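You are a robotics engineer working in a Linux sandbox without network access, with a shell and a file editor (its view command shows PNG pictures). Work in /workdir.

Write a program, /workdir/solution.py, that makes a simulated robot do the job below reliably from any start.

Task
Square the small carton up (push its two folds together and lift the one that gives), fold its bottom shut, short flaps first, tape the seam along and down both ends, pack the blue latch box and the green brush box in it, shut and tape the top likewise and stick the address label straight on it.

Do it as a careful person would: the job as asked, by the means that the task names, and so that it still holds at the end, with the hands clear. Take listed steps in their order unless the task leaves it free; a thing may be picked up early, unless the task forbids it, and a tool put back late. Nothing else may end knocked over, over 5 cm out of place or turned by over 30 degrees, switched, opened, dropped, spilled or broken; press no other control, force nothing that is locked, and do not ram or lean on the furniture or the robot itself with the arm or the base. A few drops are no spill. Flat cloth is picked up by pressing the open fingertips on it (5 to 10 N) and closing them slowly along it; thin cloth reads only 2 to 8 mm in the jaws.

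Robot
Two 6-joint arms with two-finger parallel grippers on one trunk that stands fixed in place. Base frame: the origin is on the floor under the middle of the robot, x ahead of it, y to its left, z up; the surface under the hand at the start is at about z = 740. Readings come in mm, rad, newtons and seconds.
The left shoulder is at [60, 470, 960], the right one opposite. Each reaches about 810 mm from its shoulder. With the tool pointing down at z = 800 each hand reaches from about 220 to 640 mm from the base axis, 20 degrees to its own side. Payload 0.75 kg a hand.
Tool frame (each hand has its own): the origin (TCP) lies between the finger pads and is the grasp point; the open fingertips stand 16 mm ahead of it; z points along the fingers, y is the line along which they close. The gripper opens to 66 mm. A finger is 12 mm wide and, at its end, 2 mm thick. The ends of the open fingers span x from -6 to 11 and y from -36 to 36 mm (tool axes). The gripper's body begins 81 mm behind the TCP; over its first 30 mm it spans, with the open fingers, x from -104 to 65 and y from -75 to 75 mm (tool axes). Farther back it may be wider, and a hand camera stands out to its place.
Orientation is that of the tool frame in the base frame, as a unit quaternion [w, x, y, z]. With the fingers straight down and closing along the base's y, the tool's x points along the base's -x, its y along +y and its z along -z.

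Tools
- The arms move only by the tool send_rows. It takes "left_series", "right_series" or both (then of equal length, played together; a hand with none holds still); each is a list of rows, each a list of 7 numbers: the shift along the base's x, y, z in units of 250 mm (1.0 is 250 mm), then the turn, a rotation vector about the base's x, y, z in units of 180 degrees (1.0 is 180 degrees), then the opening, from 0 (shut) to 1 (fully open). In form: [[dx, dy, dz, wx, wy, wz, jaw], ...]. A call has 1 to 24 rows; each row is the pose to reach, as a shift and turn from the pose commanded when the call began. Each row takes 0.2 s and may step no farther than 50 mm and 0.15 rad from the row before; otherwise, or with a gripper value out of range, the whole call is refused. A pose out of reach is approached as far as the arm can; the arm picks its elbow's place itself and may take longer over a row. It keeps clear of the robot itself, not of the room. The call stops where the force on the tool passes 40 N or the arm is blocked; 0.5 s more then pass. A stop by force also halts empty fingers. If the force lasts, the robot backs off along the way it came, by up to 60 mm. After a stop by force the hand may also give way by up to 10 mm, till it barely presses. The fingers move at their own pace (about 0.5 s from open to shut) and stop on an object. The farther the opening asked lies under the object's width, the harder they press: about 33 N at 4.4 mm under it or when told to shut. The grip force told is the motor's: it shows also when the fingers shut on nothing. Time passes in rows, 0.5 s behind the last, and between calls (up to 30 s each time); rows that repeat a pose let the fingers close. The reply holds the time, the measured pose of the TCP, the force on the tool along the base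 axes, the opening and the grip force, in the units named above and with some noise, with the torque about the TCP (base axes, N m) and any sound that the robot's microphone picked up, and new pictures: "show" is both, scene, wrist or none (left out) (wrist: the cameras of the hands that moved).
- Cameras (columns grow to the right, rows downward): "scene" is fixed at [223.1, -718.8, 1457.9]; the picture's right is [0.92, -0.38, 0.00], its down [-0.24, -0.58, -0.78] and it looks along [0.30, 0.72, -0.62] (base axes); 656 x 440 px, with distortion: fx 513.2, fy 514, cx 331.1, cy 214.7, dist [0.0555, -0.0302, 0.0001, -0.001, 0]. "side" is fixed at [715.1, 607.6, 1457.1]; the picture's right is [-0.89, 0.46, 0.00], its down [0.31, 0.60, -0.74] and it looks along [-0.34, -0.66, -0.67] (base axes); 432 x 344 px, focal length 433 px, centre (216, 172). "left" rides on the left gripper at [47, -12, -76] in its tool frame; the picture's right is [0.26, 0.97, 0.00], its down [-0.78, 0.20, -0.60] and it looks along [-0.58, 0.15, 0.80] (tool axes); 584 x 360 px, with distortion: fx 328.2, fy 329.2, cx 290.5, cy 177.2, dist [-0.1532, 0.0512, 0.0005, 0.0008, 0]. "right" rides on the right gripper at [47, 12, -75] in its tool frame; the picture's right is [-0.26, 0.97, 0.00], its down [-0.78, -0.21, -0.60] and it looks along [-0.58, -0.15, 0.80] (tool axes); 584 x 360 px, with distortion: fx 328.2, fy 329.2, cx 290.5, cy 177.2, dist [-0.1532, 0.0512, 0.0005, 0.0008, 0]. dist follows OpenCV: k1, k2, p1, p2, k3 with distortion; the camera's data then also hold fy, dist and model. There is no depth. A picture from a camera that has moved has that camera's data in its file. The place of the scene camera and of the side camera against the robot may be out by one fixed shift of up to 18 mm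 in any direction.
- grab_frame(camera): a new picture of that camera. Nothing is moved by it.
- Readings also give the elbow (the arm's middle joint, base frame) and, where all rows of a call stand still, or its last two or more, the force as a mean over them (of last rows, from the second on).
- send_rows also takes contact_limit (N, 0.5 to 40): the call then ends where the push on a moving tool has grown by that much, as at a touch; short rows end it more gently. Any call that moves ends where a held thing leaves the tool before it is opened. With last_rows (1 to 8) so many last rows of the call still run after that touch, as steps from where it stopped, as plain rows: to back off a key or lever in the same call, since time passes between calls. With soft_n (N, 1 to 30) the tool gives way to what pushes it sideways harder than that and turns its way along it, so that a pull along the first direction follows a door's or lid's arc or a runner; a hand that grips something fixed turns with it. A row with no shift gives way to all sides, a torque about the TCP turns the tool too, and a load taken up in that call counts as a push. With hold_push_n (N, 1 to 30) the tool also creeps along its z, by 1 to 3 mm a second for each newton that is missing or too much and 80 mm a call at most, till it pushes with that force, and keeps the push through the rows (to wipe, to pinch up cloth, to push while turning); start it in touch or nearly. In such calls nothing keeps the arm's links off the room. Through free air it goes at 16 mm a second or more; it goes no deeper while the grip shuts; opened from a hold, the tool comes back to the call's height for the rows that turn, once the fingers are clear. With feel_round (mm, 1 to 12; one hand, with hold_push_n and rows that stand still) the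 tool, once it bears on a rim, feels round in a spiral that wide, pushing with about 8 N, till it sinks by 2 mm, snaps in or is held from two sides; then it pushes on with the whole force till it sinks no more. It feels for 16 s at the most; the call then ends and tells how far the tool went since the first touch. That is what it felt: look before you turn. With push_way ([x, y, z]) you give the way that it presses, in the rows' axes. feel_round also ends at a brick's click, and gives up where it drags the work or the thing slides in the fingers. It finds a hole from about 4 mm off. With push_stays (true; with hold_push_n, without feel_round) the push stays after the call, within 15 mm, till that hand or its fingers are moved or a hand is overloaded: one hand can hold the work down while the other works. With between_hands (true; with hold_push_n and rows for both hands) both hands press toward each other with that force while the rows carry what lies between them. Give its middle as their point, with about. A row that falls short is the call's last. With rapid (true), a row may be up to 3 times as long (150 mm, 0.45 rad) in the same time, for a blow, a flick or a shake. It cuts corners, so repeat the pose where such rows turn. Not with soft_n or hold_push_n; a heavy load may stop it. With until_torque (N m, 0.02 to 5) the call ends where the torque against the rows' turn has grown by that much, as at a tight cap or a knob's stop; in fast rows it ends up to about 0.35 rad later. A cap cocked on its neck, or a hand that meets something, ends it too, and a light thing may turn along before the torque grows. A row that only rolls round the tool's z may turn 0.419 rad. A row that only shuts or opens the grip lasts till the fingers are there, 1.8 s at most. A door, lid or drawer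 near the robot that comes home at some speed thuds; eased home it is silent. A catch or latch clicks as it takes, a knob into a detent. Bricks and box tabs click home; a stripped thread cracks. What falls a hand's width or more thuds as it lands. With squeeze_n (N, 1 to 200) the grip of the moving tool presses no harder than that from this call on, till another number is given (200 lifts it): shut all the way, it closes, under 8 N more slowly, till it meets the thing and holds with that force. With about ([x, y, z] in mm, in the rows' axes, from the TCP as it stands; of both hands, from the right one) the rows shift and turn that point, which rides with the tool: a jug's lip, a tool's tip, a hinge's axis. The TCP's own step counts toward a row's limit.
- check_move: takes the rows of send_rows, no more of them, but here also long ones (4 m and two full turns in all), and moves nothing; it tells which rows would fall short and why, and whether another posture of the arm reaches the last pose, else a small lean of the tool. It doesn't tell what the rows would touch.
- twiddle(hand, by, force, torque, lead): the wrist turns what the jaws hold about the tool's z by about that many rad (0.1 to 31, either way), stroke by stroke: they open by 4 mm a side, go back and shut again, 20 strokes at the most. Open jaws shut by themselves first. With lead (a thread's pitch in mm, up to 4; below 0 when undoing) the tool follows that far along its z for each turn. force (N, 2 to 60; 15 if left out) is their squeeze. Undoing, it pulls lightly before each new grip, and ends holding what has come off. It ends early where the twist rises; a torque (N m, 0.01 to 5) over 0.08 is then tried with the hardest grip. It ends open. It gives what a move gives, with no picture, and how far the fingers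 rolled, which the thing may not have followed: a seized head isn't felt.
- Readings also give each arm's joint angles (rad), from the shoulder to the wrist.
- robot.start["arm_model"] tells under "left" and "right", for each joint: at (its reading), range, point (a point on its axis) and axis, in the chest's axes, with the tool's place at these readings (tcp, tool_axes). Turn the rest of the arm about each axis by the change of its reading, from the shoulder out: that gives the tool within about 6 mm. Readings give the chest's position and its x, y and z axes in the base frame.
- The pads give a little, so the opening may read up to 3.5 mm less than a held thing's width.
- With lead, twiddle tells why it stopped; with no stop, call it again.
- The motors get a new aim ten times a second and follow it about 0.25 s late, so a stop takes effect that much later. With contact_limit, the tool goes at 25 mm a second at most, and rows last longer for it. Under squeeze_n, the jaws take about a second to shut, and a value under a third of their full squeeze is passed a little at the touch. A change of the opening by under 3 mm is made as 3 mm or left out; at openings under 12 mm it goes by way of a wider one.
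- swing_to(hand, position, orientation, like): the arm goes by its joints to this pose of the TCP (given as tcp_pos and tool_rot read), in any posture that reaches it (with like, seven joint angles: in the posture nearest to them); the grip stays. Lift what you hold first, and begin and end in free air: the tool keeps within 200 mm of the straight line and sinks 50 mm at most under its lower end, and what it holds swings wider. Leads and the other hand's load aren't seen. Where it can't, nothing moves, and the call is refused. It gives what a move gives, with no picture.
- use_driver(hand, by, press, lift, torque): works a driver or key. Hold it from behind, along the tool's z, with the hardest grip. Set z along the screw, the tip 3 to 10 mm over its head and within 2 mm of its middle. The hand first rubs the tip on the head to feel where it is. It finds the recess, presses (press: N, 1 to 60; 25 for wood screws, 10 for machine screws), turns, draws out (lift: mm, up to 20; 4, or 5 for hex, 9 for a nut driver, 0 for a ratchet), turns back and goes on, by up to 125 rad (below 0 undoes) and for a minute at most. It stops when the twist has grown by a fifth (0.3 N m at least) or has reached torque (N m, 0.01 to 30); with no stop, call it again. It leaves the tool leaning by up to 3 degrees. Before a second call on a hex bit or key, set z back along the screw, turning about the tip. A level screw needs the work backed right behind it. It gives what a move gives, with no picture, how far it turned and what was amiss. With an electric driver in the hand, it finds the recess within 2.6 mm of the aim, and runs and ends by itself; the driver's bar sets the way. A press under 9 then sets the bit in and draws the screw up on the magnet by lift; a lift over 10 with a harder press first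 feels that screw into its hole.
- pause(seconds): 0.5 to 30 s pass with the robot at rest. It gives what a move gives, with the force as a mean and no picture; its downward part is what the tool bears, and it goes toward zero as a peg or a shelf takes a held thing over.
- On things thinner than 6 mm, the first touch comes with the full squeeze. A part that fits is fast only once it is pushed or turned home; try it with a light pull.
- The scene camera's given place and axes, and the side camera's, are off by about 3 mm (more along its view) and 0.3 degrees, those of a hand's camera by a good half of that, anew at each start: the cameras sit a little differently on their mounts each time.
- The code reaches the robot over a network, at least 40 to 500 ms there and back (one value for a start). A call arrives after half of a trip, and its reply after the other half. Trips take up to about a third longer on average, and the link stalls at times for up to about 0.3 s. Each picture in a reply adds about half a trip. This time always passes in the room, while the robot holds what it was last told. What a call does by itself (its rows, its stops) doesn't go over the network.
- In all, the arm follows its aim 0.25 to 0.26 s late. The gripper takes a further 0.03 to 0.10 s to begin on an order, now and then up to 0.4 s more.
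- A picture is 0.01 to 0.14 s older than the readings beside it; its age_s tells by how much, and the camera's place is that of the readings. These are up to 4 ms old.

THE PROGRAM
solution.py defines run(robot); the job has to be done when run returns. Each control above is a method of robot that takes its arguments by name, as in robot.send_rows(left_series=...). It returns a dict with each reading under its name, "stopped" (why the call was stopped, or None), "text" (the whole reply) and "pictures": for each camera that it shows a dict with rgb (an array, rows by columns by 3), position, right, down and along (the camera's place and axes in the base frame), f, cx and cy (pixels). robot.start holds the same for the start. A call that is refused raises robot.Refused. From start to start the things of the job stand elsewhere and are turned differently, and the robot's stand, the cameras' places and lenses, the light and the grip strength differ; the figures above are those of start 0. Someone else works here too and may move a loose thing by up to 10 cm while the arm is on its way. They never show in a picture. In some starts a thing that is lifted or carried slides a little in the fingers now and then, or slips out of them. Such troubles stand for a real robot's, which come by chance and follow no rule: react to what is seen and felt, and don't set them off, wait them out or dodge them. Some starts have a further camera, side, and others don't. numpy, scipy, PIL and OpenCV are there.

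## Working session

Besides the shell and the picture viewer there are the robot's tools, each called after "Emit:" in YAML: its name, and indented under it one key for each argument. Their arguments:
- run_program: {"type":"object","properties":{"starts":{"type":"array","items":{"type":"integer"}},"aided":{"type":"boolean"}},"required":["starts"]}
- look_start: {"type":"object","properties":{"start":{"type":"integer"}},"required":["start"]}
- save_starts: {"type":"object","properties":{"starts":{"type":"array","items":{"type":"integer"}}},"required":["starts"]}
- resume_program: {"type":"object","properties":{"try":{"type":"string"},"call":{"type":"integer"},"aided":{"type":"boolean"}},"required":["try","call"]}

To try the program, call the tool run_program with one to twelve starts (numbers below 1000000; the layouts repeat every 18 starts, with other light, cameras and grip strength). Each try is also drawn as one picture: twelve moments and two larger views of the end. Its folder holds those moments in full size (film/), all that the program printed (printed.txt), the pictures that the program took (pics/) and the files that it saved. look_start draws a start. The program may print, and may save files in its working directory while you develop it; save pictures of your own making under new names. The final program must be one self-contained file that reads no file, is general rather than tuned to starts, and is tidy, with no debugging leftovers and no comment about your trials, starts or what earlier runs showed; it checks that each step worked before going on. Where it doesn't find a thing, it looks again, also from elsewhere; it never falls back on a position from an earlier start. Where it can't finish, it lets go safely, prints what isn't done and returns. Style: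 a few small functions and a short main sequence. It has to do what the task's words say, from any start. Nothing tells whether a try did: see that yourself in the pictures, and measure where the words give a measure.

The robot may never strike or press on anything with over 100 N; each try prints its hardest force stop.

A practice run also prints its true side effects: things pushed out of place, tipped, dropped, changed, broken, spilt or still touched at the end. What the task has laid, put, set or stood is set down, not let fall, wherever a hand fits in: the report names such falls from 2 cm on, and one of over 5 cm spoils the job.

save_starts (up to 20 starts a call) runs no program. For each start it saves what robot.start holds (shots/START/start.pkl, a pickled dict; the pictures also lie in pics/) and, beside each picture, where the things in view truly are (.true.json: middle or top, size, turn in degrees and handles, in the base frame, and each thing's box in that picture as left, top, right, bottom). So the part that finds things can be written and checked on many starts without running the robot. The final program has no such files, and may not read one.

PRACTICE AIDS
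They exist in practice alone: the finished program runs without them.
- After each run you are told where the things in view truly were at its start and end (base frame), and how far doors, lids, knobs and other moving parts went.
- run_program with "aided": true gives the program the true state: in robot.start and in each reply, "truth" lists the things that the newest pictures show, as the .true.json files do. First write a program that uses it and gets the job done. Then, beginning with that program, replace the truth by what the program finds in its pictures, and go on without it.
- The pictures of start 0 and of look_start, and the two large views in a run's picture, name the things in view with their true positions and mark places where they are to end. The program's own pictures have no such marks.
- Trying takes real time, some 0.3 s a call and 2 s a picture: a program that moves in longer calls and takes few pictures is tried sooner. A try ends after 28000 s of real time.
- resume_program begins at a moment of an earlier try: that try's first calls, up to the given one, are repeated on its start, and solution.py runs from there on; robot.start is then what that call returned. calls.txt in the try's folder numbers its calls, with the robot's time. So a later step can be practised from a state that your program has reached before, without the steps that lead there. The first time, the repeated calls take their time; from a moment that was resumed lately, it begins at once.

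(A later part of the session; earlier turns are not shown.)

```bash
cd /workdir && cat src/d_plan.py
```

```text
# ---------------------------------------------------------------- the hands' poses at the work
# A standing carton points its length to the left hand's end; the left hand also has the side that lies across.

FOLD_FINGER, TOP_FINGER = vec(2.5, -33, TIP), vec(2.5, 33, TIP)
TOP = HINGE[0] + BOARD                                   # the shut flaps' face, from the carton's middle
GRIP = vec(-190, 31, -2), rot(Y, -40.5) @ frame(-Z, -Y)  # the hand on the tape gun, in the gun's axes
GUN_MASS, GUN_WEIGHT, GUN_FLEX = vec(-115, 48, 0), 4.5, math.radians(4.2) / 1000
SPLAY = 69                                               # how far the long flaps are bent outward
SEATS = {GREEN: 32, BLUE: -20}                           # along the carton, clear of the short flaps' swing


def stop_pose(carton, out=0., up=0.):
    """The left fingertips on the table, against the flat carton's left fold."""
    return tip(carton.at(-LONG / 2 - 2 - out, 0, up - BOARD), tilt(carton.heading, 40, -90))


def fold_pose(carton, angle, out=0., up=0.):
    """A right finger against the fold that rises."""
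    c, s, _ = flat(angle)
    return tip(carton.at(LONG / 2 + WIDE * c + out, 0, WIDE * s + up), tilt(carton.heading + 180, 15, 90), FOLD_FINGER)


def bend_pose(carton, angle, up=0.):
    """The same finger against that fold, and the other one on the wall that has become the top."""
    c, s, _ = flat(angle)
    return tip(carton.at(LONG / 2 + (WIDE - 8) * c - 61, 0, WIDE * s + BOARD + up), tilt(carton.heading + 180, 10, 90), TOP_FINGER)


def pinch_pose(carton, out=0., up=0.):
    """The right hand, level, on the upper bottom flap of the lying carton."""
    c, s, _ = flat(carton.angles[0])
    return carton.at(WIDE * c, 58 + out, WIDE * s + BOARD / 2 + up), frame(-carton.across, -Z)


def hang_pose(carton, up=0.):
    """The same grip on the standing carton."""
    return carton.at(0, -(WIDE + BOARD) / 2, 58 + up), frame(-Z, carton.across)


def carry_pose(carton, up=0.):
    return tip(carton.at(0, -(WIDE + BOARD) / 2, HINGE[0] + 30 + up), frame(-Z, -carton.across))


def splay_pose(carton, hand, bend, up=0.):
    """Pinching a long flap that is bent outward."""
    s = SIDE[hand]
    pose = tip(carton.at(35 * s, s * (WIDE + BOARD) / 2, HINGE[0] + 44 + up), leaning(s * carton.along, 22, carton.across))
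    return swung(pose, carton.at(0, s * WIDE / 2, HINGE[0]), rot(s * carton.along, bend))


def hold_pose(carton, up=0., skew=0.):
    """The left hand on its short flap, whose wall may stand askew."""
    pose = tip(carton.at(LONG / 2 + 3, 0, HINGE[1] + 42 + up), leaning(carton.along, 5 + up / 5, -carton.along))
    return swung(pose, carton.at(LONG / 2), rot(Z, skew))


def crease_pose(carton, hand, inside, up, gap=SPAN):
    """Astride an end wall, the inner fingertip so far inside it and over the short flap's hinge."""
    out = SIDE[hand] * carton.along
    return tip(carton.at(SIDE[hand] * (LONG / 2 - inside), 0, HINGE[1] + up), leaning(out, 8, -out), vec(2.5, gap / 2, TIP))


def push_pose(carton, hand, bend, radius=55.):
    """Shut fingertips on the outside of a long flap."""
    s = SIDE[hand]
    point = carton.at(0, s * WIDE / 2, HINGE[0]) + rot(-s * carton.along, bend) @ (radius * Z + 5 * s * carton.across)
    return tip(point, tilt(carton.heading + 45 + 90 * s, 45, 180))


def roof_pose(carton, up=0.):
    """The left hand astride the seam, holding both long flaps down."""
    return tip(carton.at(10, 0, TOP + up), tilt(carton.heading + 180, 40, 180))


def side_pose(carton, up=0., out=0.):
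    """The left hand holding the carton down beside the seam."""
    return tip(carton.at(10, 60 + out, TOP + up), tilt(carton.heading + 120, 42))


def gun_pose(roller, axes):
    return roller + axes @ GRIP[0], axes @ GRIP[1]


def rest_pose(gun, up=0.):
    return gun_pose(gun.at(0, 0, up), rz(math.radians(gun.heading)))


def tape_pose(carton, along, up, pitch, force=np.zeros(3)):
    """The gun's roller in line with the seam, its handle at a pitch; the grip gives under the force and the weight."""
    axes = np.column_stack([-carton.along, Z, -carton.across]) @ rz(-math.radians(pitch))
    torque = np.cross(-axes @ GRIP[0], force) + np.cross(axes @ (GUN_MASS - GRIP[0]), GUN_WEIGHT * Z)
    p, R = gun_pose(carton.at(along, 0, TOP + up), axes)
    return p, turn(GUN_FLEX * (torque @ axes[:, 2]) * axes[:, 2]) @ R


def clamp_pose(carton, hand, level, roll, lean, out=0., yaw=0.):
    """Open jaws astride one of two opposite upright edges, rolled about the diagonal between them."""
    s, bisector = SIDE[hand], unit(carton.along + carton.across)
    corner = carton.at(LONG / 2 + BOARD, WIDE / 2 + BOARD) - carton.centre
    middle = vec(*carton.centre[:2], level)
    pose = tip(middle + s * (corner + (out - 33) * bisector), leaning(s * bisector, 90 - lean, s * np.cross(Z, bisector)))
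    return swung(pose, middle, rot(Z, yaw) @ rot(corner, -roll))


def box_pose(box, lean=12., up=0.):
    """The left hand on a box, its body leaned along the box."""
    return tip(box.at(0, 0, box.half[2] - 14 + up), leaning(box.along, lean, box.across))


def seat(carton, kind):
    """A box in its place in the carton."""
    return Thing(carton.at(SEATS[kind], -13, kind.level + 6 - carton.centre[2]), carton.heading - 90, (0, 0, kind.level - TABLE), kind)


def label_pose(point, heading, pitch):
    """Pinching the label's end, with a finger above it and one below."""
    return tip(point, leaning(-flat(heading), 90 - pitch, Z))


def peel_pose(label, pitch, along, up):
    return label_pose(label.at(along + 17 - label.half[0], 0, up), label.heading, pitch)


def lay_pose(carton, hand, along, up):
    s = SIDE[hand]
    return label_pose(carton.at(s * along, 35 * s, TOP + up), carton.heading + 90 + 90 * s, 22)


def dab_pose(carton, hand, along, up=0.):
    """The other hand's fingertips on the label that a hand lays."""
    s = SIDE[hand]
    return tip(carton.at(s * along, 35 * s, TOP + up), tilt(carton.heading + (-60 if s > 0 else 150), 30))


# ---------------------------------------------------------------- where to work

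def best(options, margins, enough):
    """The first option with margins of at least enough, or else the one whose least margin is largest."""
    choice, top = None, -np.inf
    for option in options:
        least = enough
        for margin in margins(option):
            least = min(least, margin)
            if least <= top:
                break
        else:
            choice, top = option, least
            if top >= enough:
                break
    return choice, top


def around(thing, offsets):
    """A thing at places round its own, the nearest first."""
    return (thing.to(thing.place + d) for d in sorted(offsets, key=lambda d: np.linalg.norm(d * (1, 1, 2))))


def bent(carton, *angles):
    return made(carton.kind, carton.place, angles)


def squaring_poses(carton):
    squared = Thing(carton.centre, carton.heading, angles=[90])
    yield from (('left', stop_pose(carton, out, up), 0) for out, up in ((0, 0), (15, 0), (20, 90)))
    yield from (('right', fold_pose(carton, angle, 12), SPAN) for angle in (2, 45, 90))
    yield 'right', bend_pose(carton, 140), SPAN
    yield from (('right', pinch_pose(squared, *p), SPAN) for p in ((0, 0), (100, 22)))


def splaying_poses(carton):
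    return ((hand, splay_pose(carton, hand, *p), 0) for hand in HANDS for p in ((0, 52), (SPLAY, 0)))


def closing_poses(carton):
    for hand in HANDS:
        yield from ((hand, crease_pose(carton, hand, *p), SPAN) for p in ((-22, 95), (46, 0), (36, -38)))
        yield from ((hand, push_pose(carton, hand, *p), 0) for p in ((-68, 95), (0, 55), (100, 50)))
    yield from (('left', pose, SPAN) for pose in (roof_pose(carton), roof_pose(carton, 85), side_pose(carton), hold_pose(carton, 60)))
    yield from (('right', tape_pose(carton, *p), 22) for p in ((-150, -55, 110), (-95, 16, 98), (130, 0, 30), (160, -65, 58)))


def turning_poses(carton):
    for hand in HANDS:
        yield from ((hand, clamp_pose(carton, hand, *p), SPAN)
                    for p in ((844, 0, 30, 45), (955, 0, 10), (955, 90, 0), (955, 180, -10), (816, 180, -35, 50, -10)))


def packing_poses(carton):
    for kind in SEATS:
        yield from (('left', box_pose(seat(carton, kind), up=up), SPAN) for up in (0, 175))
    yield from splaying_poses(carton)


def labelling_poses(carton, hand):
    yield from ((hand, lay_pose(carton, hand, *p), 10) for p in ((25, 65), (39, 7), (150, 60)))
    yield from ((OTHER[hand], dab_pose(carton, hand, along), 0) for along in (-40, 48))


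def working_poses(carton, hand):
    return itertools.chain(closing_poses(carton), closing_poses(upright(carton)), turning_poses(carton),
                           splaying_poses(carton), labelling_poses(upright(carton), hand))


def upright(carton):
    return Thing((*carton.centre[:2], ON_BOTTOM), carton.heading, carton.half, UPRIGHT, carton.angles)


def footprint(carton):
    """Points round where a standing carton is worked on and turned."""
    return np.array([vec(*carton.centre[:2], z) + 140 * flat(a) for a in range(0, 360, 10) for z in (760, 810)])


def swept(carton):
    """Points of a lying carton, flat and bent over."""
    places = grid(range(-215, 261, 25), range(-127, 128, 23))
    return np.array([carton.at(a, c, max(0, -0.85 * (a + LONG / 2))) for a, c in places])


LOOSE = (CARTON, BLUE.name, GREEN.name)


def plan_work(b):
    """Where the carton is best shut and taped, and where packed."""
    def margins(carton, poses, inset):
        yield carton.centre[0] - b.front - inset
        yield b.clearance(footprint(carton), LOOSE)
        yield from (b.room(hand, pose, gap, LOOSE + (GUN.name,)) for hand, pose, gap in poses)

    hand, _ = plan_label(b, b.found[LABEL.name])
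    offsets = grid(range(-90, 91, 10), range(-120, 121, 10), range(-14, 15, 7))
    work, _ = best(around(made(INVERTED, (370, -65, 137), [90]), offsets), lambda c: margins(c, working_poses(c, hand), 80), 10)
    packing, _ = best(around(upright(work), offsets[offsets[:, 2] == 0]), lambda c: margins(c, packing_poses(c), 70), 20)
    return work, packing


def squaring_margins(b, carton):
    yield carton.at(75)[0] - b.front - 60
    yield b.clearance(swept(carton), LOOSE) - 5
    yield from (b.room(hand, pose, gap, LOOSE) for hand, pose, gap in squaring_poses(carton))


def plan_squaring(b, carton):
    """The nearest place at which both hands can square the carton up, and the least margin there."""
    offsets = grid(range(-240, 141, 12), range(-120, 241, 12), [0])
    return best(around(carton, offsets), lambda place: squaring_margins(b, place), 15)


def plan_grip(b, box):
    """The box headed to the end toward which the hand leans, and how far it leans."""
    options = [(box.to(box.place + (0, 0, flip)), lean) for lean in (12, 0, -12, 24, -24, 36, -36, 45) for flip in (0, 180)]
    return best(options, lambda o: (b.room('left', box_pose(*o, up), SPAN, [box.kind.name]) for up in (0, 60)), 12)[0]


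def parking_margins(b, spot, lean, traffic):
    corners, own = spot.points(5), [CARTON, spot.kind.name]
    yield min(corners[:, 0].min() - b.front, b.edge - corners[:, 1].max()) + 12
    yield b.clearance(corners, own)
    yield spot.distance(traffic)
    yield from (b.room('left', box_pose(spot, *p), SPAN, own) for p in ((12, 0), (12, 120), (lean, 0)))


def plan_parking(b, box, lean, traffic):
    """The nearest place for a box that is out of the way and from which it can be packed."""
    spots = grid(range(b.front + 25, 640, 15), range(-40, b.edge - 20, 15), range(0, 360, 30)) - box.place
    spots[:, 2] = nearest(spots[:, 2], 0, 360)
    return best(around(box, spots), lambda spot: parking_margins(b, spot, lean, traffic), 25)[0]


def plan_label(b, label):
    """The hand that takes the label, and its pitch."""
    options = [(hand, pitch) for hand in HANDS for pitch in (55, 62, 48)]
    return best(options, lambda o: (b.room(o[0], peel_pose(label, o[1], *p), 46, [LABEL.name, 'feeder']) for p in ((0, 0), (20, 130))), 8)[0]
```

```bash
cd /workdir && cat src/e_job.py
```

```text
# ---------------------------------------------------------------- the boxes

def carry_box(b, kind, place):
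    """Takes a box with the left hand and sets it down; place tells where and from how high, given the box and the lean."""
    arm = b.left
    box = approach(b, 'left', b.found[kind.name], lambda box: box_pose(*plan_grip(b, box), 60))
    box, lean = plan_grip(b, box)
    spot, height = place(box, lean)
    b.move({'left': box_pose(box, lean)}, 12)
    check(abs(b.grip('left', 0) + 1.5 - 2 * box.half[1]) < 4, f'the {kind.name} is not in the fingers')
    b.take_up('left', kind.name)
    try:
        b.shift({'left': 60 * Z}, 15)
        b.travel({'left': box_pose(spot, lean, height)})
        b.move({'left': box_pose(spot, lean, 0.6 * height)})
        b.trim('left')
        b.move({'left': box_pose(spot, lean, 12)}, 15)
        b.move({'left': box_pose(spot, lean, -1)}, 5)
        check(arm.gap > 2 * box.half[1] - 6 and arm.miss[2] < 8, f'the {kind.name} has not got to its place')
    finally:
        note(b, box.to((*arm.pose[0][:2], bearing(arm.pose[1][:, 1]) + 90)))
    b.release('left', (arm.gap + 9) / SPAN)
    b.move({'left': box_pose(spot, lean, height)}, 20, {'left': 1})


def make_room(b):
    """Chooses where to work, and moves the boxes out of the way."""
    b.work, b.packing = plan_work(b)
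    carton = b.found[CARTON]
    squaring, _ = plan_squaring(b, carton)
    poses = [*squaring_poses(squaring), *working_poses(b.work, 'left'), *packing_poses(b.packing)]
    traffic = np.vstack([hull(pose, gap) for _, pose, gap in poses]
                        + [swept(squaring), bounds(carton).points(12), footprint(b.work), footprint(b.packing)])
    traffic = traffic[traffic[:, 2] < 830]
    for kind in sorted(SEATS, key=lambda kind: -b.found[kind.name].centre[1]):
        if min(parking_margins(b, *plan_grip(b, b.found[kind.name]), traffic)) < 12:
            carry_box(b, kind, lambda box, lean: (plan_parking(b, box, lean, traffic), 70))
    b.home('left')


def pack(b, kind):
    """Puts a box into the carton, and looks that it is there."""
    b.home('right')
    carton = b.found[CARTON]
    if carton.distance(b.found[kind.name].centre) > -30:
        carry_box(b, kind, lambda box, lean: (seat(carton, kind), 180))
    box = b.found[kind.name]
    inside, _ = agreement([snap(b, 'left')], kind.colours, solids_of(box) + 6 * Z)
    check(inside > 0.3, f'the {kind.name} is not to be seen in the carton')
    del b.things[kind.name]


# ---------------------------------------------------------------- squaring the carton up

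def drag(b):
    """Slides the flat carton under the right fingertips to where both hands can work on it."""
    for _ in range(4):
        carton = locate(b, ['right'], b.found[CARTON])
        goal, margin = plan_squaring(b, carton)
        if min(squaring_margins(b, carton)) > margin - 9:
            return carton
        R, lag = tilt(bearing(carton.centre - SHOULDER['right']), 0), 9 * unit(goal.centre - carton.centre)
        b.travel({'right': tip(carton.at(75, 0, 50), R)})
        b.move({'right': tip(carton.at(75, 0, 9), R)}, 8, push={'right': -9 * Z})
        b.move({'right': tip(goal.at(75, 0, 9) + lag, R)}, 8)
        b.shift({'right': 40 * Z}, 10, push={'right': 0 * Z})
        note(b, goal)
    raise Failed('the carton does not slide to where the hands can square it up')


def keep_level(b, level):
    for _ in range(3):
        off = level - b.right.where(FOLD_FINGER)[2]
        if abs(off) > 0.7:
            b.shift({'right': 0.9 * off * Z}, 5)


def raise_fold(b, carton, higher):
    """Pushes the two folds together and lifts the one that gives, until the walls stand. False if it does not give."""
    def both(angle, out=0., up=0., left=0.):
        return {'left': stop_pose(carton, out, left), 'right': fold_pose(carton, angle, out, up)}

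    def pushing(force, down=4):
        return {'left': force * carton.along - down * Z, 'right': -force * carton.along}

    start = carton.angles[0] if carton.angles[0] > 8 else 2
    b.travel(both(start, 14, 70, 80), {'left': 0, 'right': 1})
    b.move(both(start, 12, 8, 15))
    b.trim(*HANDS)
    if start == 2:
        b.move(both(0, 12, -BOARD), 5, push={'left': -4 * Z, 'right': -12 * Z})
        level = b.right.where(FOLD_FINGER)[2] + 8.7 + higher
        b.move(both(2, 6, level - TABLE - 8.7), 5, push=pushing(0))
        keep_level(b, level)
        b.shift({h: 6 * SIDE[h] * carton.along for h in HANDS}, 4, push=pushing(8))
        keep_level(b, level)
        b.shift({h: 0 * Z for h in HANDS}, push=pushing(20))
        keep_level(b, level)
        b.move(both(13), 4)
    for angle in range(30, 91, 15):
        if angle > start:
            b.move(both(angle, 0, -4), 8, push=pushing(6))
        if angle == 45 and np.linalg.norm(b.right.where(FOLD_FINGER) - b.left.where()) > 362:
            b.move(both(2, 2, 0), 8, push=pushing(4))
            b.move(both(2, 20, 30, 30), push=pushing(0, 0))
            return False
    return True


def bend_walls(b, carton):
    """Holds the walls well past square with a finger on the top, so that they spring back to square."""
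    b.move({'right': bend_pose(carton, 90)}, 8, push={'right': -11 * Z - 3 * carton.along})
    b.shift({'left': 40 * Z - 30 * carton.along}, push={'left': 0 * Z})
    note(b, bent(carton, 90))
    b.home('left')
    b.move({'right': [bend_pose(carton, angle) for angle in np.linspace(90, 135, 7)[1:]]}, 8, push={'right': -9 * Z})
    b.wait(6)
    b.move({'right': [bend_pose(carton, 135 - 45 * t, 1 + 13 * t) for t in (0.1, 0.3, 0.5, 0.75, 1)]}, 6, push={'right': 0 * Z})
    b.shift({'right': 45 * Z})


def square_up(b):
    carton = b.found[CARTON]
    carton = drag(b) if carton.angles[0] < 8 else locate(b, ['right'], carton)
    for higher in (0, 2, -2, 4, -3.5, 1, 0):
        if raise_fold(b, carton, higher):
            bend_walls(b, carton)
            locate(b, HANDS, bent(carton, 90))
            return
        b.home('left')
        carton = locate(b, ['right'], carton)
    raise Failed('the carton does not stay square')


def stand_up(b):
    """Takes the lying carton by a bottom flap and stands it on its top flaps."""
    carton = b.found[CARTON]
    if carton.kind is LYING:
        b.travel({'right': pinch_pose(carton, 100, 22)}, {'right': 1})
        b.trim('right')
        b.move({'right': [pinch_pose(carton, 30, 22), pinch_pose(carton)]}, 15)
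        check(1 < b.grip('right', 0) < 6, 'the flap is not in the fingers')
        b.take_up('right', CARTON)
        lifted = moved(pinch_pose(carton), 50 * Z)
        high = vec(max(380, lifted[0][0] - 40), -160, 1035)
        b.move({'right': [lifted] + [(high, rot(-carton.along, pitch) @ lifted[1]) for pitch in (45, 90)]
                + [hang_pose(b.work, up) for up in (110, 20)]}, 15)
        b.trim('right')
        b.move({'right': hang_pose(b.work, -1)}, 6)
        b.release('right', 0.6)
        note(b, bent(b.work, 90, 0, 0, 0, 0))
        b.shift({'right': 120 * Z})
    locate(b, HANDS, b.found[CARTON])


# ---------------------------------------------------------------- the flaps

def splay(b, place):
    """Pinches both long flaps, carries the carton to a place by them and bends them outward, out of the way."""
    def both(carton, *way):
        return {h: [splay_pose(carton, h, *p) for p in way] for h in HANDS}

    carton = b.found[CARTON]
    b.travel({h: splay_pose(carton, h, 0, 52) for h in HANDS}, {h: 0.9 for h in HANDS})
    b.trim(*HANDS)
    b.move(both(carton, (0, 0)), 15)
    b.move(both(carton, (0, 0), (0, 0), (0, 0)), jaws={h: 0 for h in HANDS})
    check(all(1 < arm.gap < 6 for arm in b.arm.values()), 'the long flaps are not in the fingers')
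    b.move(both(carton, (0, 8)), 12)
    b.move(both(place, (0, 8), (0, 0)), 12)
    note(b, made(carton.kind, place.place, [90, -40, 0, -40, 0]))
    b.move(both(place, *((bend, 0) for bend in (15, 30, 45, 60, SPLAY))), 12)
    b.wait(1)
    b.move(both(place, (60, 0), (42, 0)), 12)
    b.move(both(place, (42, 0), (42, 0)), jaws={h: 0.5 for h in HANDS})
    b.move(both(place, (42, 50), (15, 90)))
    carton = locate(b, HANDS, b.found[CARTON])
    check(max(carton.angles[[1, 3]]) < -22, 'the long flaps do not stay out')


def crease(b, carton, hand, skew=0.):
    """Pushes a short flap in and squeezes it against its wall, so that it stays in; the other hand keeps the carton square."""
    def push(speed, *points):
        b.move({hand: [crease_pose(carton, hand, *p) for p in points]}, speed)
        return b.arm[hand].miss[2] < 11

    push(20, (-22, 55))
    push(10, (0, 55), (25, 48), (42, 28))
    for more in (1, 4, -3, 7):
        if b.left.jaw == 0:
            b.move({'left': hold_pose(carton, 0, -more * np.sign(skew))}, 3)
        if push(8, (46, 0), (44, -14)):
            break
        push(10, (42, 28))
    else:
        raise Failed('a short flap does not go in')
    check(push(10, (42, -25), (36, -38)) and b.grip(hand, 17 / SPAN) < 26, 'a short flap does not fold down')
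    b.wait(2)
    b.move({hand: crease_pose(carton, hand, 59, -18)}, 6, {hand: 1})


def fold_short_flaps(b, place):
    """Slides the carton to a place by one short flap, and folds first the other and then that one."""
    carton = b.found[CARTON]
    skew = carton.angles[0] - 90
    b.travel({'left': hold_pose(carton, 60, skew)}, {'left': 1})
    b.trim('left')
    b.move({'left': hold_pose(carton, 0, skew)}, 20)
    check(1 < b.grip('left', 0) < 6, 'the short flap is not in the fingers')
    b.move({'left': hold_pose(place, 0, skew)}, 8)
    carton = note(b, carton.to(place.place))
    b.travel({'right': crease_pose(carton, 'right', -22, 95)}, {'right': 1})
    crease(b, carton, 'right', skew)
    b.grip('left', 1)
    b.move({'left': [hold_pose(carton, 50), crease_pose(carton, 'left', -22, 95)]})
    crease(b, carton, 'left')
    b.move({h: [crease_pose(carton, h, *p) for p in ((52, 10), (25, 95))] for h in HANDS}, 15)


def fold_long_flaps(b):
    def both(*way):
        return {h: [push_pose(carton, h, *p) for p in way] for h in HANDS}

    carton = locate(b, HANDS, bent(b.found[CARTON], 90, -40, 92, -40, 92))
    b.travel({h: moved(push_pose(carton, h, -65, 70), 90 * Z + 30 * SIDE[h] * carton.across) for h in HANDS}, {h: 0 for h in HANDS})
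    b.trim(*HANDS)
    b.move(both((-68, 95), (-62, 60)), 20)
    b.move(both(*((bend, 55) for bend in range(-45, 46, 15))), 12)
    b.move(both(*((bend, 50) for bend in (60, 75, 90, 100))), 10)
    b.wait(1)
    b.move(both((60, 50), (35, 55), (10, 120)), 15)
    carton = locate(b, HANDS, bent(carton, 90, 52, 92, 52, 92))
    check(min(carton.angles[[1, 3]]) > 25, 'the long flaps do not fold in')


def shut(b):
    """Folds the short flaps in, then the long ones."""
    work = b.work if b.found[CARTON].kind is INVERTED else upright(b.work)
    fold_short_flaps(b, work)
    fold_long_flaps(b)


# ---------------------------------------------------------------- the tape

def gun_way(gun, carton):
    """From above where the gun lies to beside the carton's end: the roller is dipped, swung round and set upright."""
    start, end = rest_pose(gun, 280), tape_pose(carton, -175, -30, 88)
    dipped, yaw = rot(-gun.across, 45) @ start[1], (carton.heading + 90 - gun.heading) % 360
    over = (end[0] + 30 * Z - start[0]) * (0.7, 0.7, 1)
    return [rest_pose(gun, 170)] + [(start[0] + t * over, rot(Z, t * yaw) @ dipped) for t in (0, .25, .5, .75, 1)] + [end]


def take_gun(b):
    arm, gun = b.right, approach(b, 'right', b.found[GUN.name], lambda gun: rest_pose(gun, 90))
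    b.move({'right': rest_pose(gun, 40)}, 25)
    b.trim('right')
    b.move({'right': rest_pose(gun)}, 10)
    check(17 < b.grip('right', 0) < 27, 'the tape gun is not in the fingers')
    b.take_up('right', GUN.name)
    arm.weight, arm.mass, arm.point = GUN_WEIGHT, (GUN_MASS - GRIP[0]) @ GRIP[1], -GRIP[0] @ GRIP[1]
    b.move({'right': rest_pose(gun, 60)}, 8)
    b.move({'right': gun_way(gun, b.found[CARTON])}, 16)


def put_gun_back(b, carton):
    gun = b.found[GUN.name]
    along = carton.local(b.right.where(b.right.point))[0]
    b.move({'right': [tape_pose(carton, along, 60, 70), tape_pose(carton, -175, 60, 88)]}, 25, push={'right': 0 * Z})
    b.move({'right': gun_way(gun, carton)[-2::-1] + [rest_pose(gun, 40)]}, 20)
    b.trim('right')
    b.right.weight = 0
    b.move({'right': rest_pose(gun)}, 5)
    b.release('right', 1)
    b.move({'right': rest_pose(note(b, gun), 110)}, 20)


def roll(b, carton, way, along=0., down=0., speed=4):
    """Takes the gun's roller through (along, up, pitch), pushing so; gives how far along and up it has got."""
    arm, force = b.right, along * carton.along - down * Z
    b.move({'right': [tape_pose(carton, *p, force) for p in way]}, speed, push={'right': force})
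    p, R = arm.pose
    axle = R @ GRIP[1][2]
    return carton.local(p + turn(GUN_FLEX * (arm.torque @ axle) * axle) @ R @ arm.point)[::2] - (0, TOP)


def hold_down(b, pose, jaw):
    b.move({'left': moved(pose, 15 * Z)}, 10)
    b.move({'left': pose}, 5, {'left': jaw}, {'left': -16 * Z})
    check(abs(b.left.miss[2]) < 7, 'the long flaps do not lie flat')


def start_tape(b, carton):
    """Sticks the tape's end on the right-hand wall, and draws it up and onto the seam."""
    for force in (6, 9, 12):
        roll(b, carton, [(-150, -55, 110)], speed=15)
        b.trim('right')
        roll(b, carton, [(-123, -55, 110)], force)
        b.wait(1)
        b.heard = ''
        roll(b, carton, [(-123, -8, 110)], force)
        if 'rip' in b.heard:
            break
        roll(b, carton, [(-150, -8, 110)])
    check('rip' in b.heard, 'the tape does not stick')
    roll(b, carton, [(-122, 8, 105), (-114, 16, 100), (-95, 16, 98)], 2)
    roll(b, carton, [(-85, 12, 98)], 2, 8)
    roll(b, carton, [(-50, 12, 100)], 2, 8, 5)


def draw_tape(b, carton):
    """Draws the tape along the seam, feels for the edge and rolls it down the wall; gives where that edge is."""
    roll(b, carton, [(30, 12, 92)], 0, 8, 10)
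    roll(b, carton, [(75, 12, 50)], 0, 7, 10)
    _, top = roll(b, carton, [(100, 12, 30)], 0, 3.5, 6)
    for along in range(108, 150, 6):
        if roll(b, carton, [(along, 12, 30)], 0, 3.5)[1] < top - 9:
            break
    roll(b, carton, [(along + 2, top - 26, 30)], -2, 1)
    along, _ = roll(b, carton, [(along, top - 26, 30)], -7)
    along, _ = roll(b, carton, [(along, top - 52, 30)], -7, 0, 5)
    return along, top


def cut_tape(b, carton, along, top):
    """Tips the gun until its blade bears on the wall and the tape is heard to part."""
    b.heard = ''
    for down in (40, 31, 47):
        roll(b, carton, [(along, top - down, 35)], -5, 0, 5)
        for pitch in (47, 54, 61, 68):
            roll(b, carton, [(along, top - down, pitch)], -4, 0, 6)
            if 'snap' in b.heard:
                roll(b, carton, [(along + 10, top - down - 4, pitch), (along + 35, top - down, pitch)], speed=5)
                return
    raise Failed('the tape is not cut')


def tape(b):
    """Tapes the seam along and down both ends, while the left hand holds the flaps down."""
    b.home('left')
    take_gun(b)
    carton = b.found[CARTON]
    b.travel({'left': roof_pose(carton, 85)}, {'left': 1})
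    b.trim('left')
    hold_down(b, roof_pose(carton), 0.5)
    carton = note(b, bent(carton, 90, 90, 90, 90, 90))
    start_tape(b, carton)
    b.shift({'left': 25 * Z}, 10, push={'left': 0 * Z})
    b.shift({'left': 30 * Z + 50 * carton.along + 40 * carton.across}, 25)
    b.travel({'left': side_pose(carton, 50, 30)}, {'left': 0})
    hold_down(b, side_pose(carton), 0)
    cut_tape(b, carton, *draw_tape(b, carton))
    b.shift({'left': 25 * Z}, 10, push={'left': 0 * Z})
    b.shift({'left': 60 * Z + 130 * carton.across + 30 * carton.along}, 30, {'left': 1})
    put_gun_back(b, carton)
    carton = locate(b, HANDS, carton)
    check(min(carton.angles[[1, 3]]) > 80, 'the tape does not hold the flaps shut')


# ---------------------------------------------------------------- turning the carton over

def turn_over(b):
    """Clamps the carton between two opposite edges, turns it onto its bottom and carries it to where it is packed."""
    def both(*way):
        return {h: [clamp_pose(carton, h, *p) for p in way] for h in HANDS}

    def pressing(force, yaw=0):
        return {h: -SIDE[h] * force * flat(carton.heading - diagonal + yaw) for h in HANDS}

    carton, diagonal = b.found[CARTON], bearing((LONG / 2 + BOARD, WIDE / 2 + BOARD))
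    if carton.kind is INVERTED:
        b.travel({h: clamp_pose(carton, h, 940, 0, 45, 60) for h in HANDS}, {h: 1 for h in HANDS})
        b.move(both((844, 0, 30, 45)), 20)
        b.trim(*HANDS)
        b.move(both((844, 0, 30, 2)), 6, push=pressing(14))
        b.move(both((870, 0, 30, 2)), 8)
        b.move(both((955, 0, 10), (955, 90, 0)), 11)
        b.move(both((955, 180, -10), (835, 180, -35, 2, -10)), 11, push=pressing(14, -10))
        b.move(both((812, 180, -35, 2, -10)), 5)
        b.move(both((814, 180, -35, 12, -10)), 6, push=pressing(0))
        b.move(both((816, 180, -35, 50, -10), (960, 180, -55, 60, -10)))
        carton = made(UPRIGHT, carton.place - (0, 0, 2 * diagonal + 10), [90, 0, 0, 0, 0])
    carton = locate(b, HANDS, carton)
    b.home('left')
    b.travel({'right': carry_pose(carton, 70)}, {'right': 0.8})
    b.move({'right': carry_pose(carton)}, 15)
    check(1 < b.grip('right', 0) < 6, 'the flap is not in the fingers')
    way = [carry_pose(carton.to(place), 12) for place in np.linspace(carton.place, b.packing.place, 4)]
    b.move({'right': way + [carry_pose(b.packing)]}, 15)
    b.grip('right', 0.6)
    b.shift({'right': 70 * Z})
    locate(b, HANDS, carton.to(b.packing.place))


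# ---------------------------------------------------------------- the label

def peel_label(b):
    """Pinches the label's free end and peels it off the feeder; gives the hand that has it."""
    hand, pitch = plan_label(b, b.found[LABEL.name])
    b.home(*HANDS)
    label = approach(b, hand, b.found[LABEL.name], lambda label: peel_pose(label, pitch, -45, 60), 0.7)
    b.move({hand: peel_pose(label, pitch, -30, 0)}, 15)
    b.trim(hand)
    b.move({hand: peel_pose(label, pitch, 0, -3)}, 10)
    b.move({hand: peel_pose(label, pitch, 0, 7)}, 3, {hand: 0.15})
    b.grip(hand, 0)
    b.take_up(hand, LABEL.name)
    b.move({hand: peel_pose(label, pitch, 10, 40)}, 5)
    b.move({hand: peel_pose(label, pitch, 20, 130)}, 8)
    return hand


def stick_label(b):
    """Lays the label lengthwise on a top flap, free end first, and dabs it down with the other hand."""
    def dab(along):
        b.move({other: dab_pose(carton, hand, along, 10)}, 15, push={other: 0 * Z})
        b.move({other: dab_pose(carton, hand, along)}, 4, push={other: -6 * Z})

    carton, hand = b.found[CARTON], peel_label(b)
    other = OTHER[hand]
    b.travel({hand: lay_pose(carton, hand, 40, 120)})
    b.move({hand: lay_pose(carton, hand, 25, 65)}, 12)
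    b.trim(hand)
    b.move({hand: [lay_pose(carton, hand, *p) for p in ((25, 50), (32, 35), (37, 20), (39, 7))]}, 5)
    b.travel({other: dab_pose(carton, hand, -35, 70)}, {other: 0})
    for along in (-40, -15):
        dab(along)
        b.shift({other: 10 * Z}, push={other: 0 * Z})
    dab(0)
    b.move({hand: lay_pose(carton, hand, 39, 9)}, 5)
    b.release(hand, 0.15)
    b.move({hand: [lay_pose(carton, hand, 50, 9), lay_pose(carton, hand, 75, 12)]}, 4)
    b.move({hand: lay_pose(carton, hand, 150, 60)}, 20)
    b.home(hand)
    for along in (25, 48):
        b.shift({other: 10 * Z}, push={other: 0 * Z})
        dab(along)
    b.shift({other: 60 * Z}, 15, push={other: 0 * Z})
    b.home(other)


# ---------------------------------------------------------------- the job

def let_go(b):
    """Sets down what the hands hold and takes them clear."""
    for hand, arm in b.arm.items():
        b.release(hand, min(1, (arm.gap + 12) / SPAN))
    b.shift({h: 80 * Z for h in HANDS}, push={h: 0 * Z for h in HANDS})
    b.home(*HANDS)


JOB = (('find the things', survey),
       ('make room', make_room),
       ('square the carton up', square_up),
       ('stand it on its head', stand_up),
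       ('open the bottom out', lambda b: splay(b, b.work)),
       ('fold the bottom shut', shut),
       ('tape the bottom', tape),
       ('turn the carton over', turn_over),
       ('open the top out', lambda b: splay(b, b.packing)),
       ('pack the green box', lambda b: pack(b, GREEN)),
       ('pack the blue box', lambda b: pack(b, BLUE)),
       ('fold the top shut', shut),
       ('tape the top', tape),
       ('stick the label on', stick_label))
```

```bash
cd /workdir && ls dev runs | head -150; cat dev/lg.sh; cat dev/mk.py; cat dev/practice.py 2>/dev/null | head -120
```

```text
dev:
all.sh
build.py
calib_test.py
calls.py
chroma.py
collect.py
core.py
crop.py
devtools.py
dry.py
e1.py
e10.py
e11.py
e12.py
e13.py
e14.py
e15.py
e16.py
e17.py
e18.py
e19.py
e2.py
e20.py
e21.py
e22.py
e23.py
e24.py
e25.py
e3.py
e4.py
e5.py
e6.py
e7.py
e8.py
e9.py
ed.py
fake.py
geo.py
gun.py
jointdata.py
kin.py
last.sh
layouts.py
lg.sh
lib0.py
mk.py
mont.py
off.py
scene.py
series.py
t_cal.py
t_dump.py
t_find.py
t_lim.py
t_plan.py
t_study.py
t_study2.py
tools.py
tops.py
vis.py

runs:
002_start13
003_start13
004_start13
005_start13
006_start13
007_start13
008_start13
009_start13
009_start15
010_start13
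011_start13
012_start13
013_start13
014_start13
015_start13
016_start13
017_start13
018_start13
019_start13
020_start13
021_start13
022_start13
023_start13
024_start13
025_start13
026_start13
027_start13
028_start13
029_start13
030_start13
031_start13
032_start13
033_start13
034_start13
035_start13
036_start13
037_start13
038_start13
039_start13
040_start13
041_start13
042_start13
043_start4
044_start0
044_start1
044_start10
044_start13
044_start14
044_start17
044_start2
044_start3
044_start4
044_start5
044_start7
044_start9
045_start11
045_start13
045_start15
045_start17
045_start6
045_start8
046_start13
047_start17
048_start13
048_start17
048_start8
# lg.sh run start from_mark to_mark [regex]
awk -v a="$3" -v b="$4" 'BEGIN{on=(a==0)} /^== mark/{on=($3>=a && $3<b)} on' /workdir/runs/$(printf %03d $1)_start$2/log.txt | grep -v " t \(look\|calibration_views\|sweep\|survey\|let_go\)" | grep -E "${5:-.}" | sed 's/ t\[[^]]*\]//; s/ b\[0 [0?] [0?] [0?]\]//; s/ z-1$//; s/ z\[-\?0\.[01][0-9]\?, \(1.0\|0.99\), -\?0.0\]//; s/, / /g; s/'"'"'//g' | cut -c1-${W:-170}
# usage: mk.py LAST TRIES [run:start:mark ...]      builds the practice program;   mk.py final   builds the real one
import sys, glob, base64, pickle, os, py_compile, zlib
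parts = sorted(glob.glob('/workdir/src/[a-e]_*.py'))
if sys.argv[1] == 'final': out = '\n\n'.join(open(f).read() for f in parts + ['/workdir/src/f_run.py'])
else:
    out = '\n\n'.join(open(f).read() for f in parts + ['/workdir/dev/tools.py'] + ([os.environ['X']] if os.environ.get('X') else [])); sts = []
    for a in sys.argv[3:]:
        r, s, m = a.split(':'); d = '/workdir/runs/%03d_start%s' % (int(r), s); sts.append(pickle.load(open(d + '/mark_%s.pkl' % m, 'rb'))); print('resume', d.split('/')[-1], 'call', sts[-1]['n'])
    out += 'LAST, TRIES = %s, %s\nRESUME = %r\n' % (sys.argv[1], sys.argv[2], base64.b64encode(zlib.compress(pickle.dumps(sts))).decode() if sts else None)
open('/workdir/solution.py', 'w').write(out); py_compile.compile('/workdir/solution.py', doraise=True)
```

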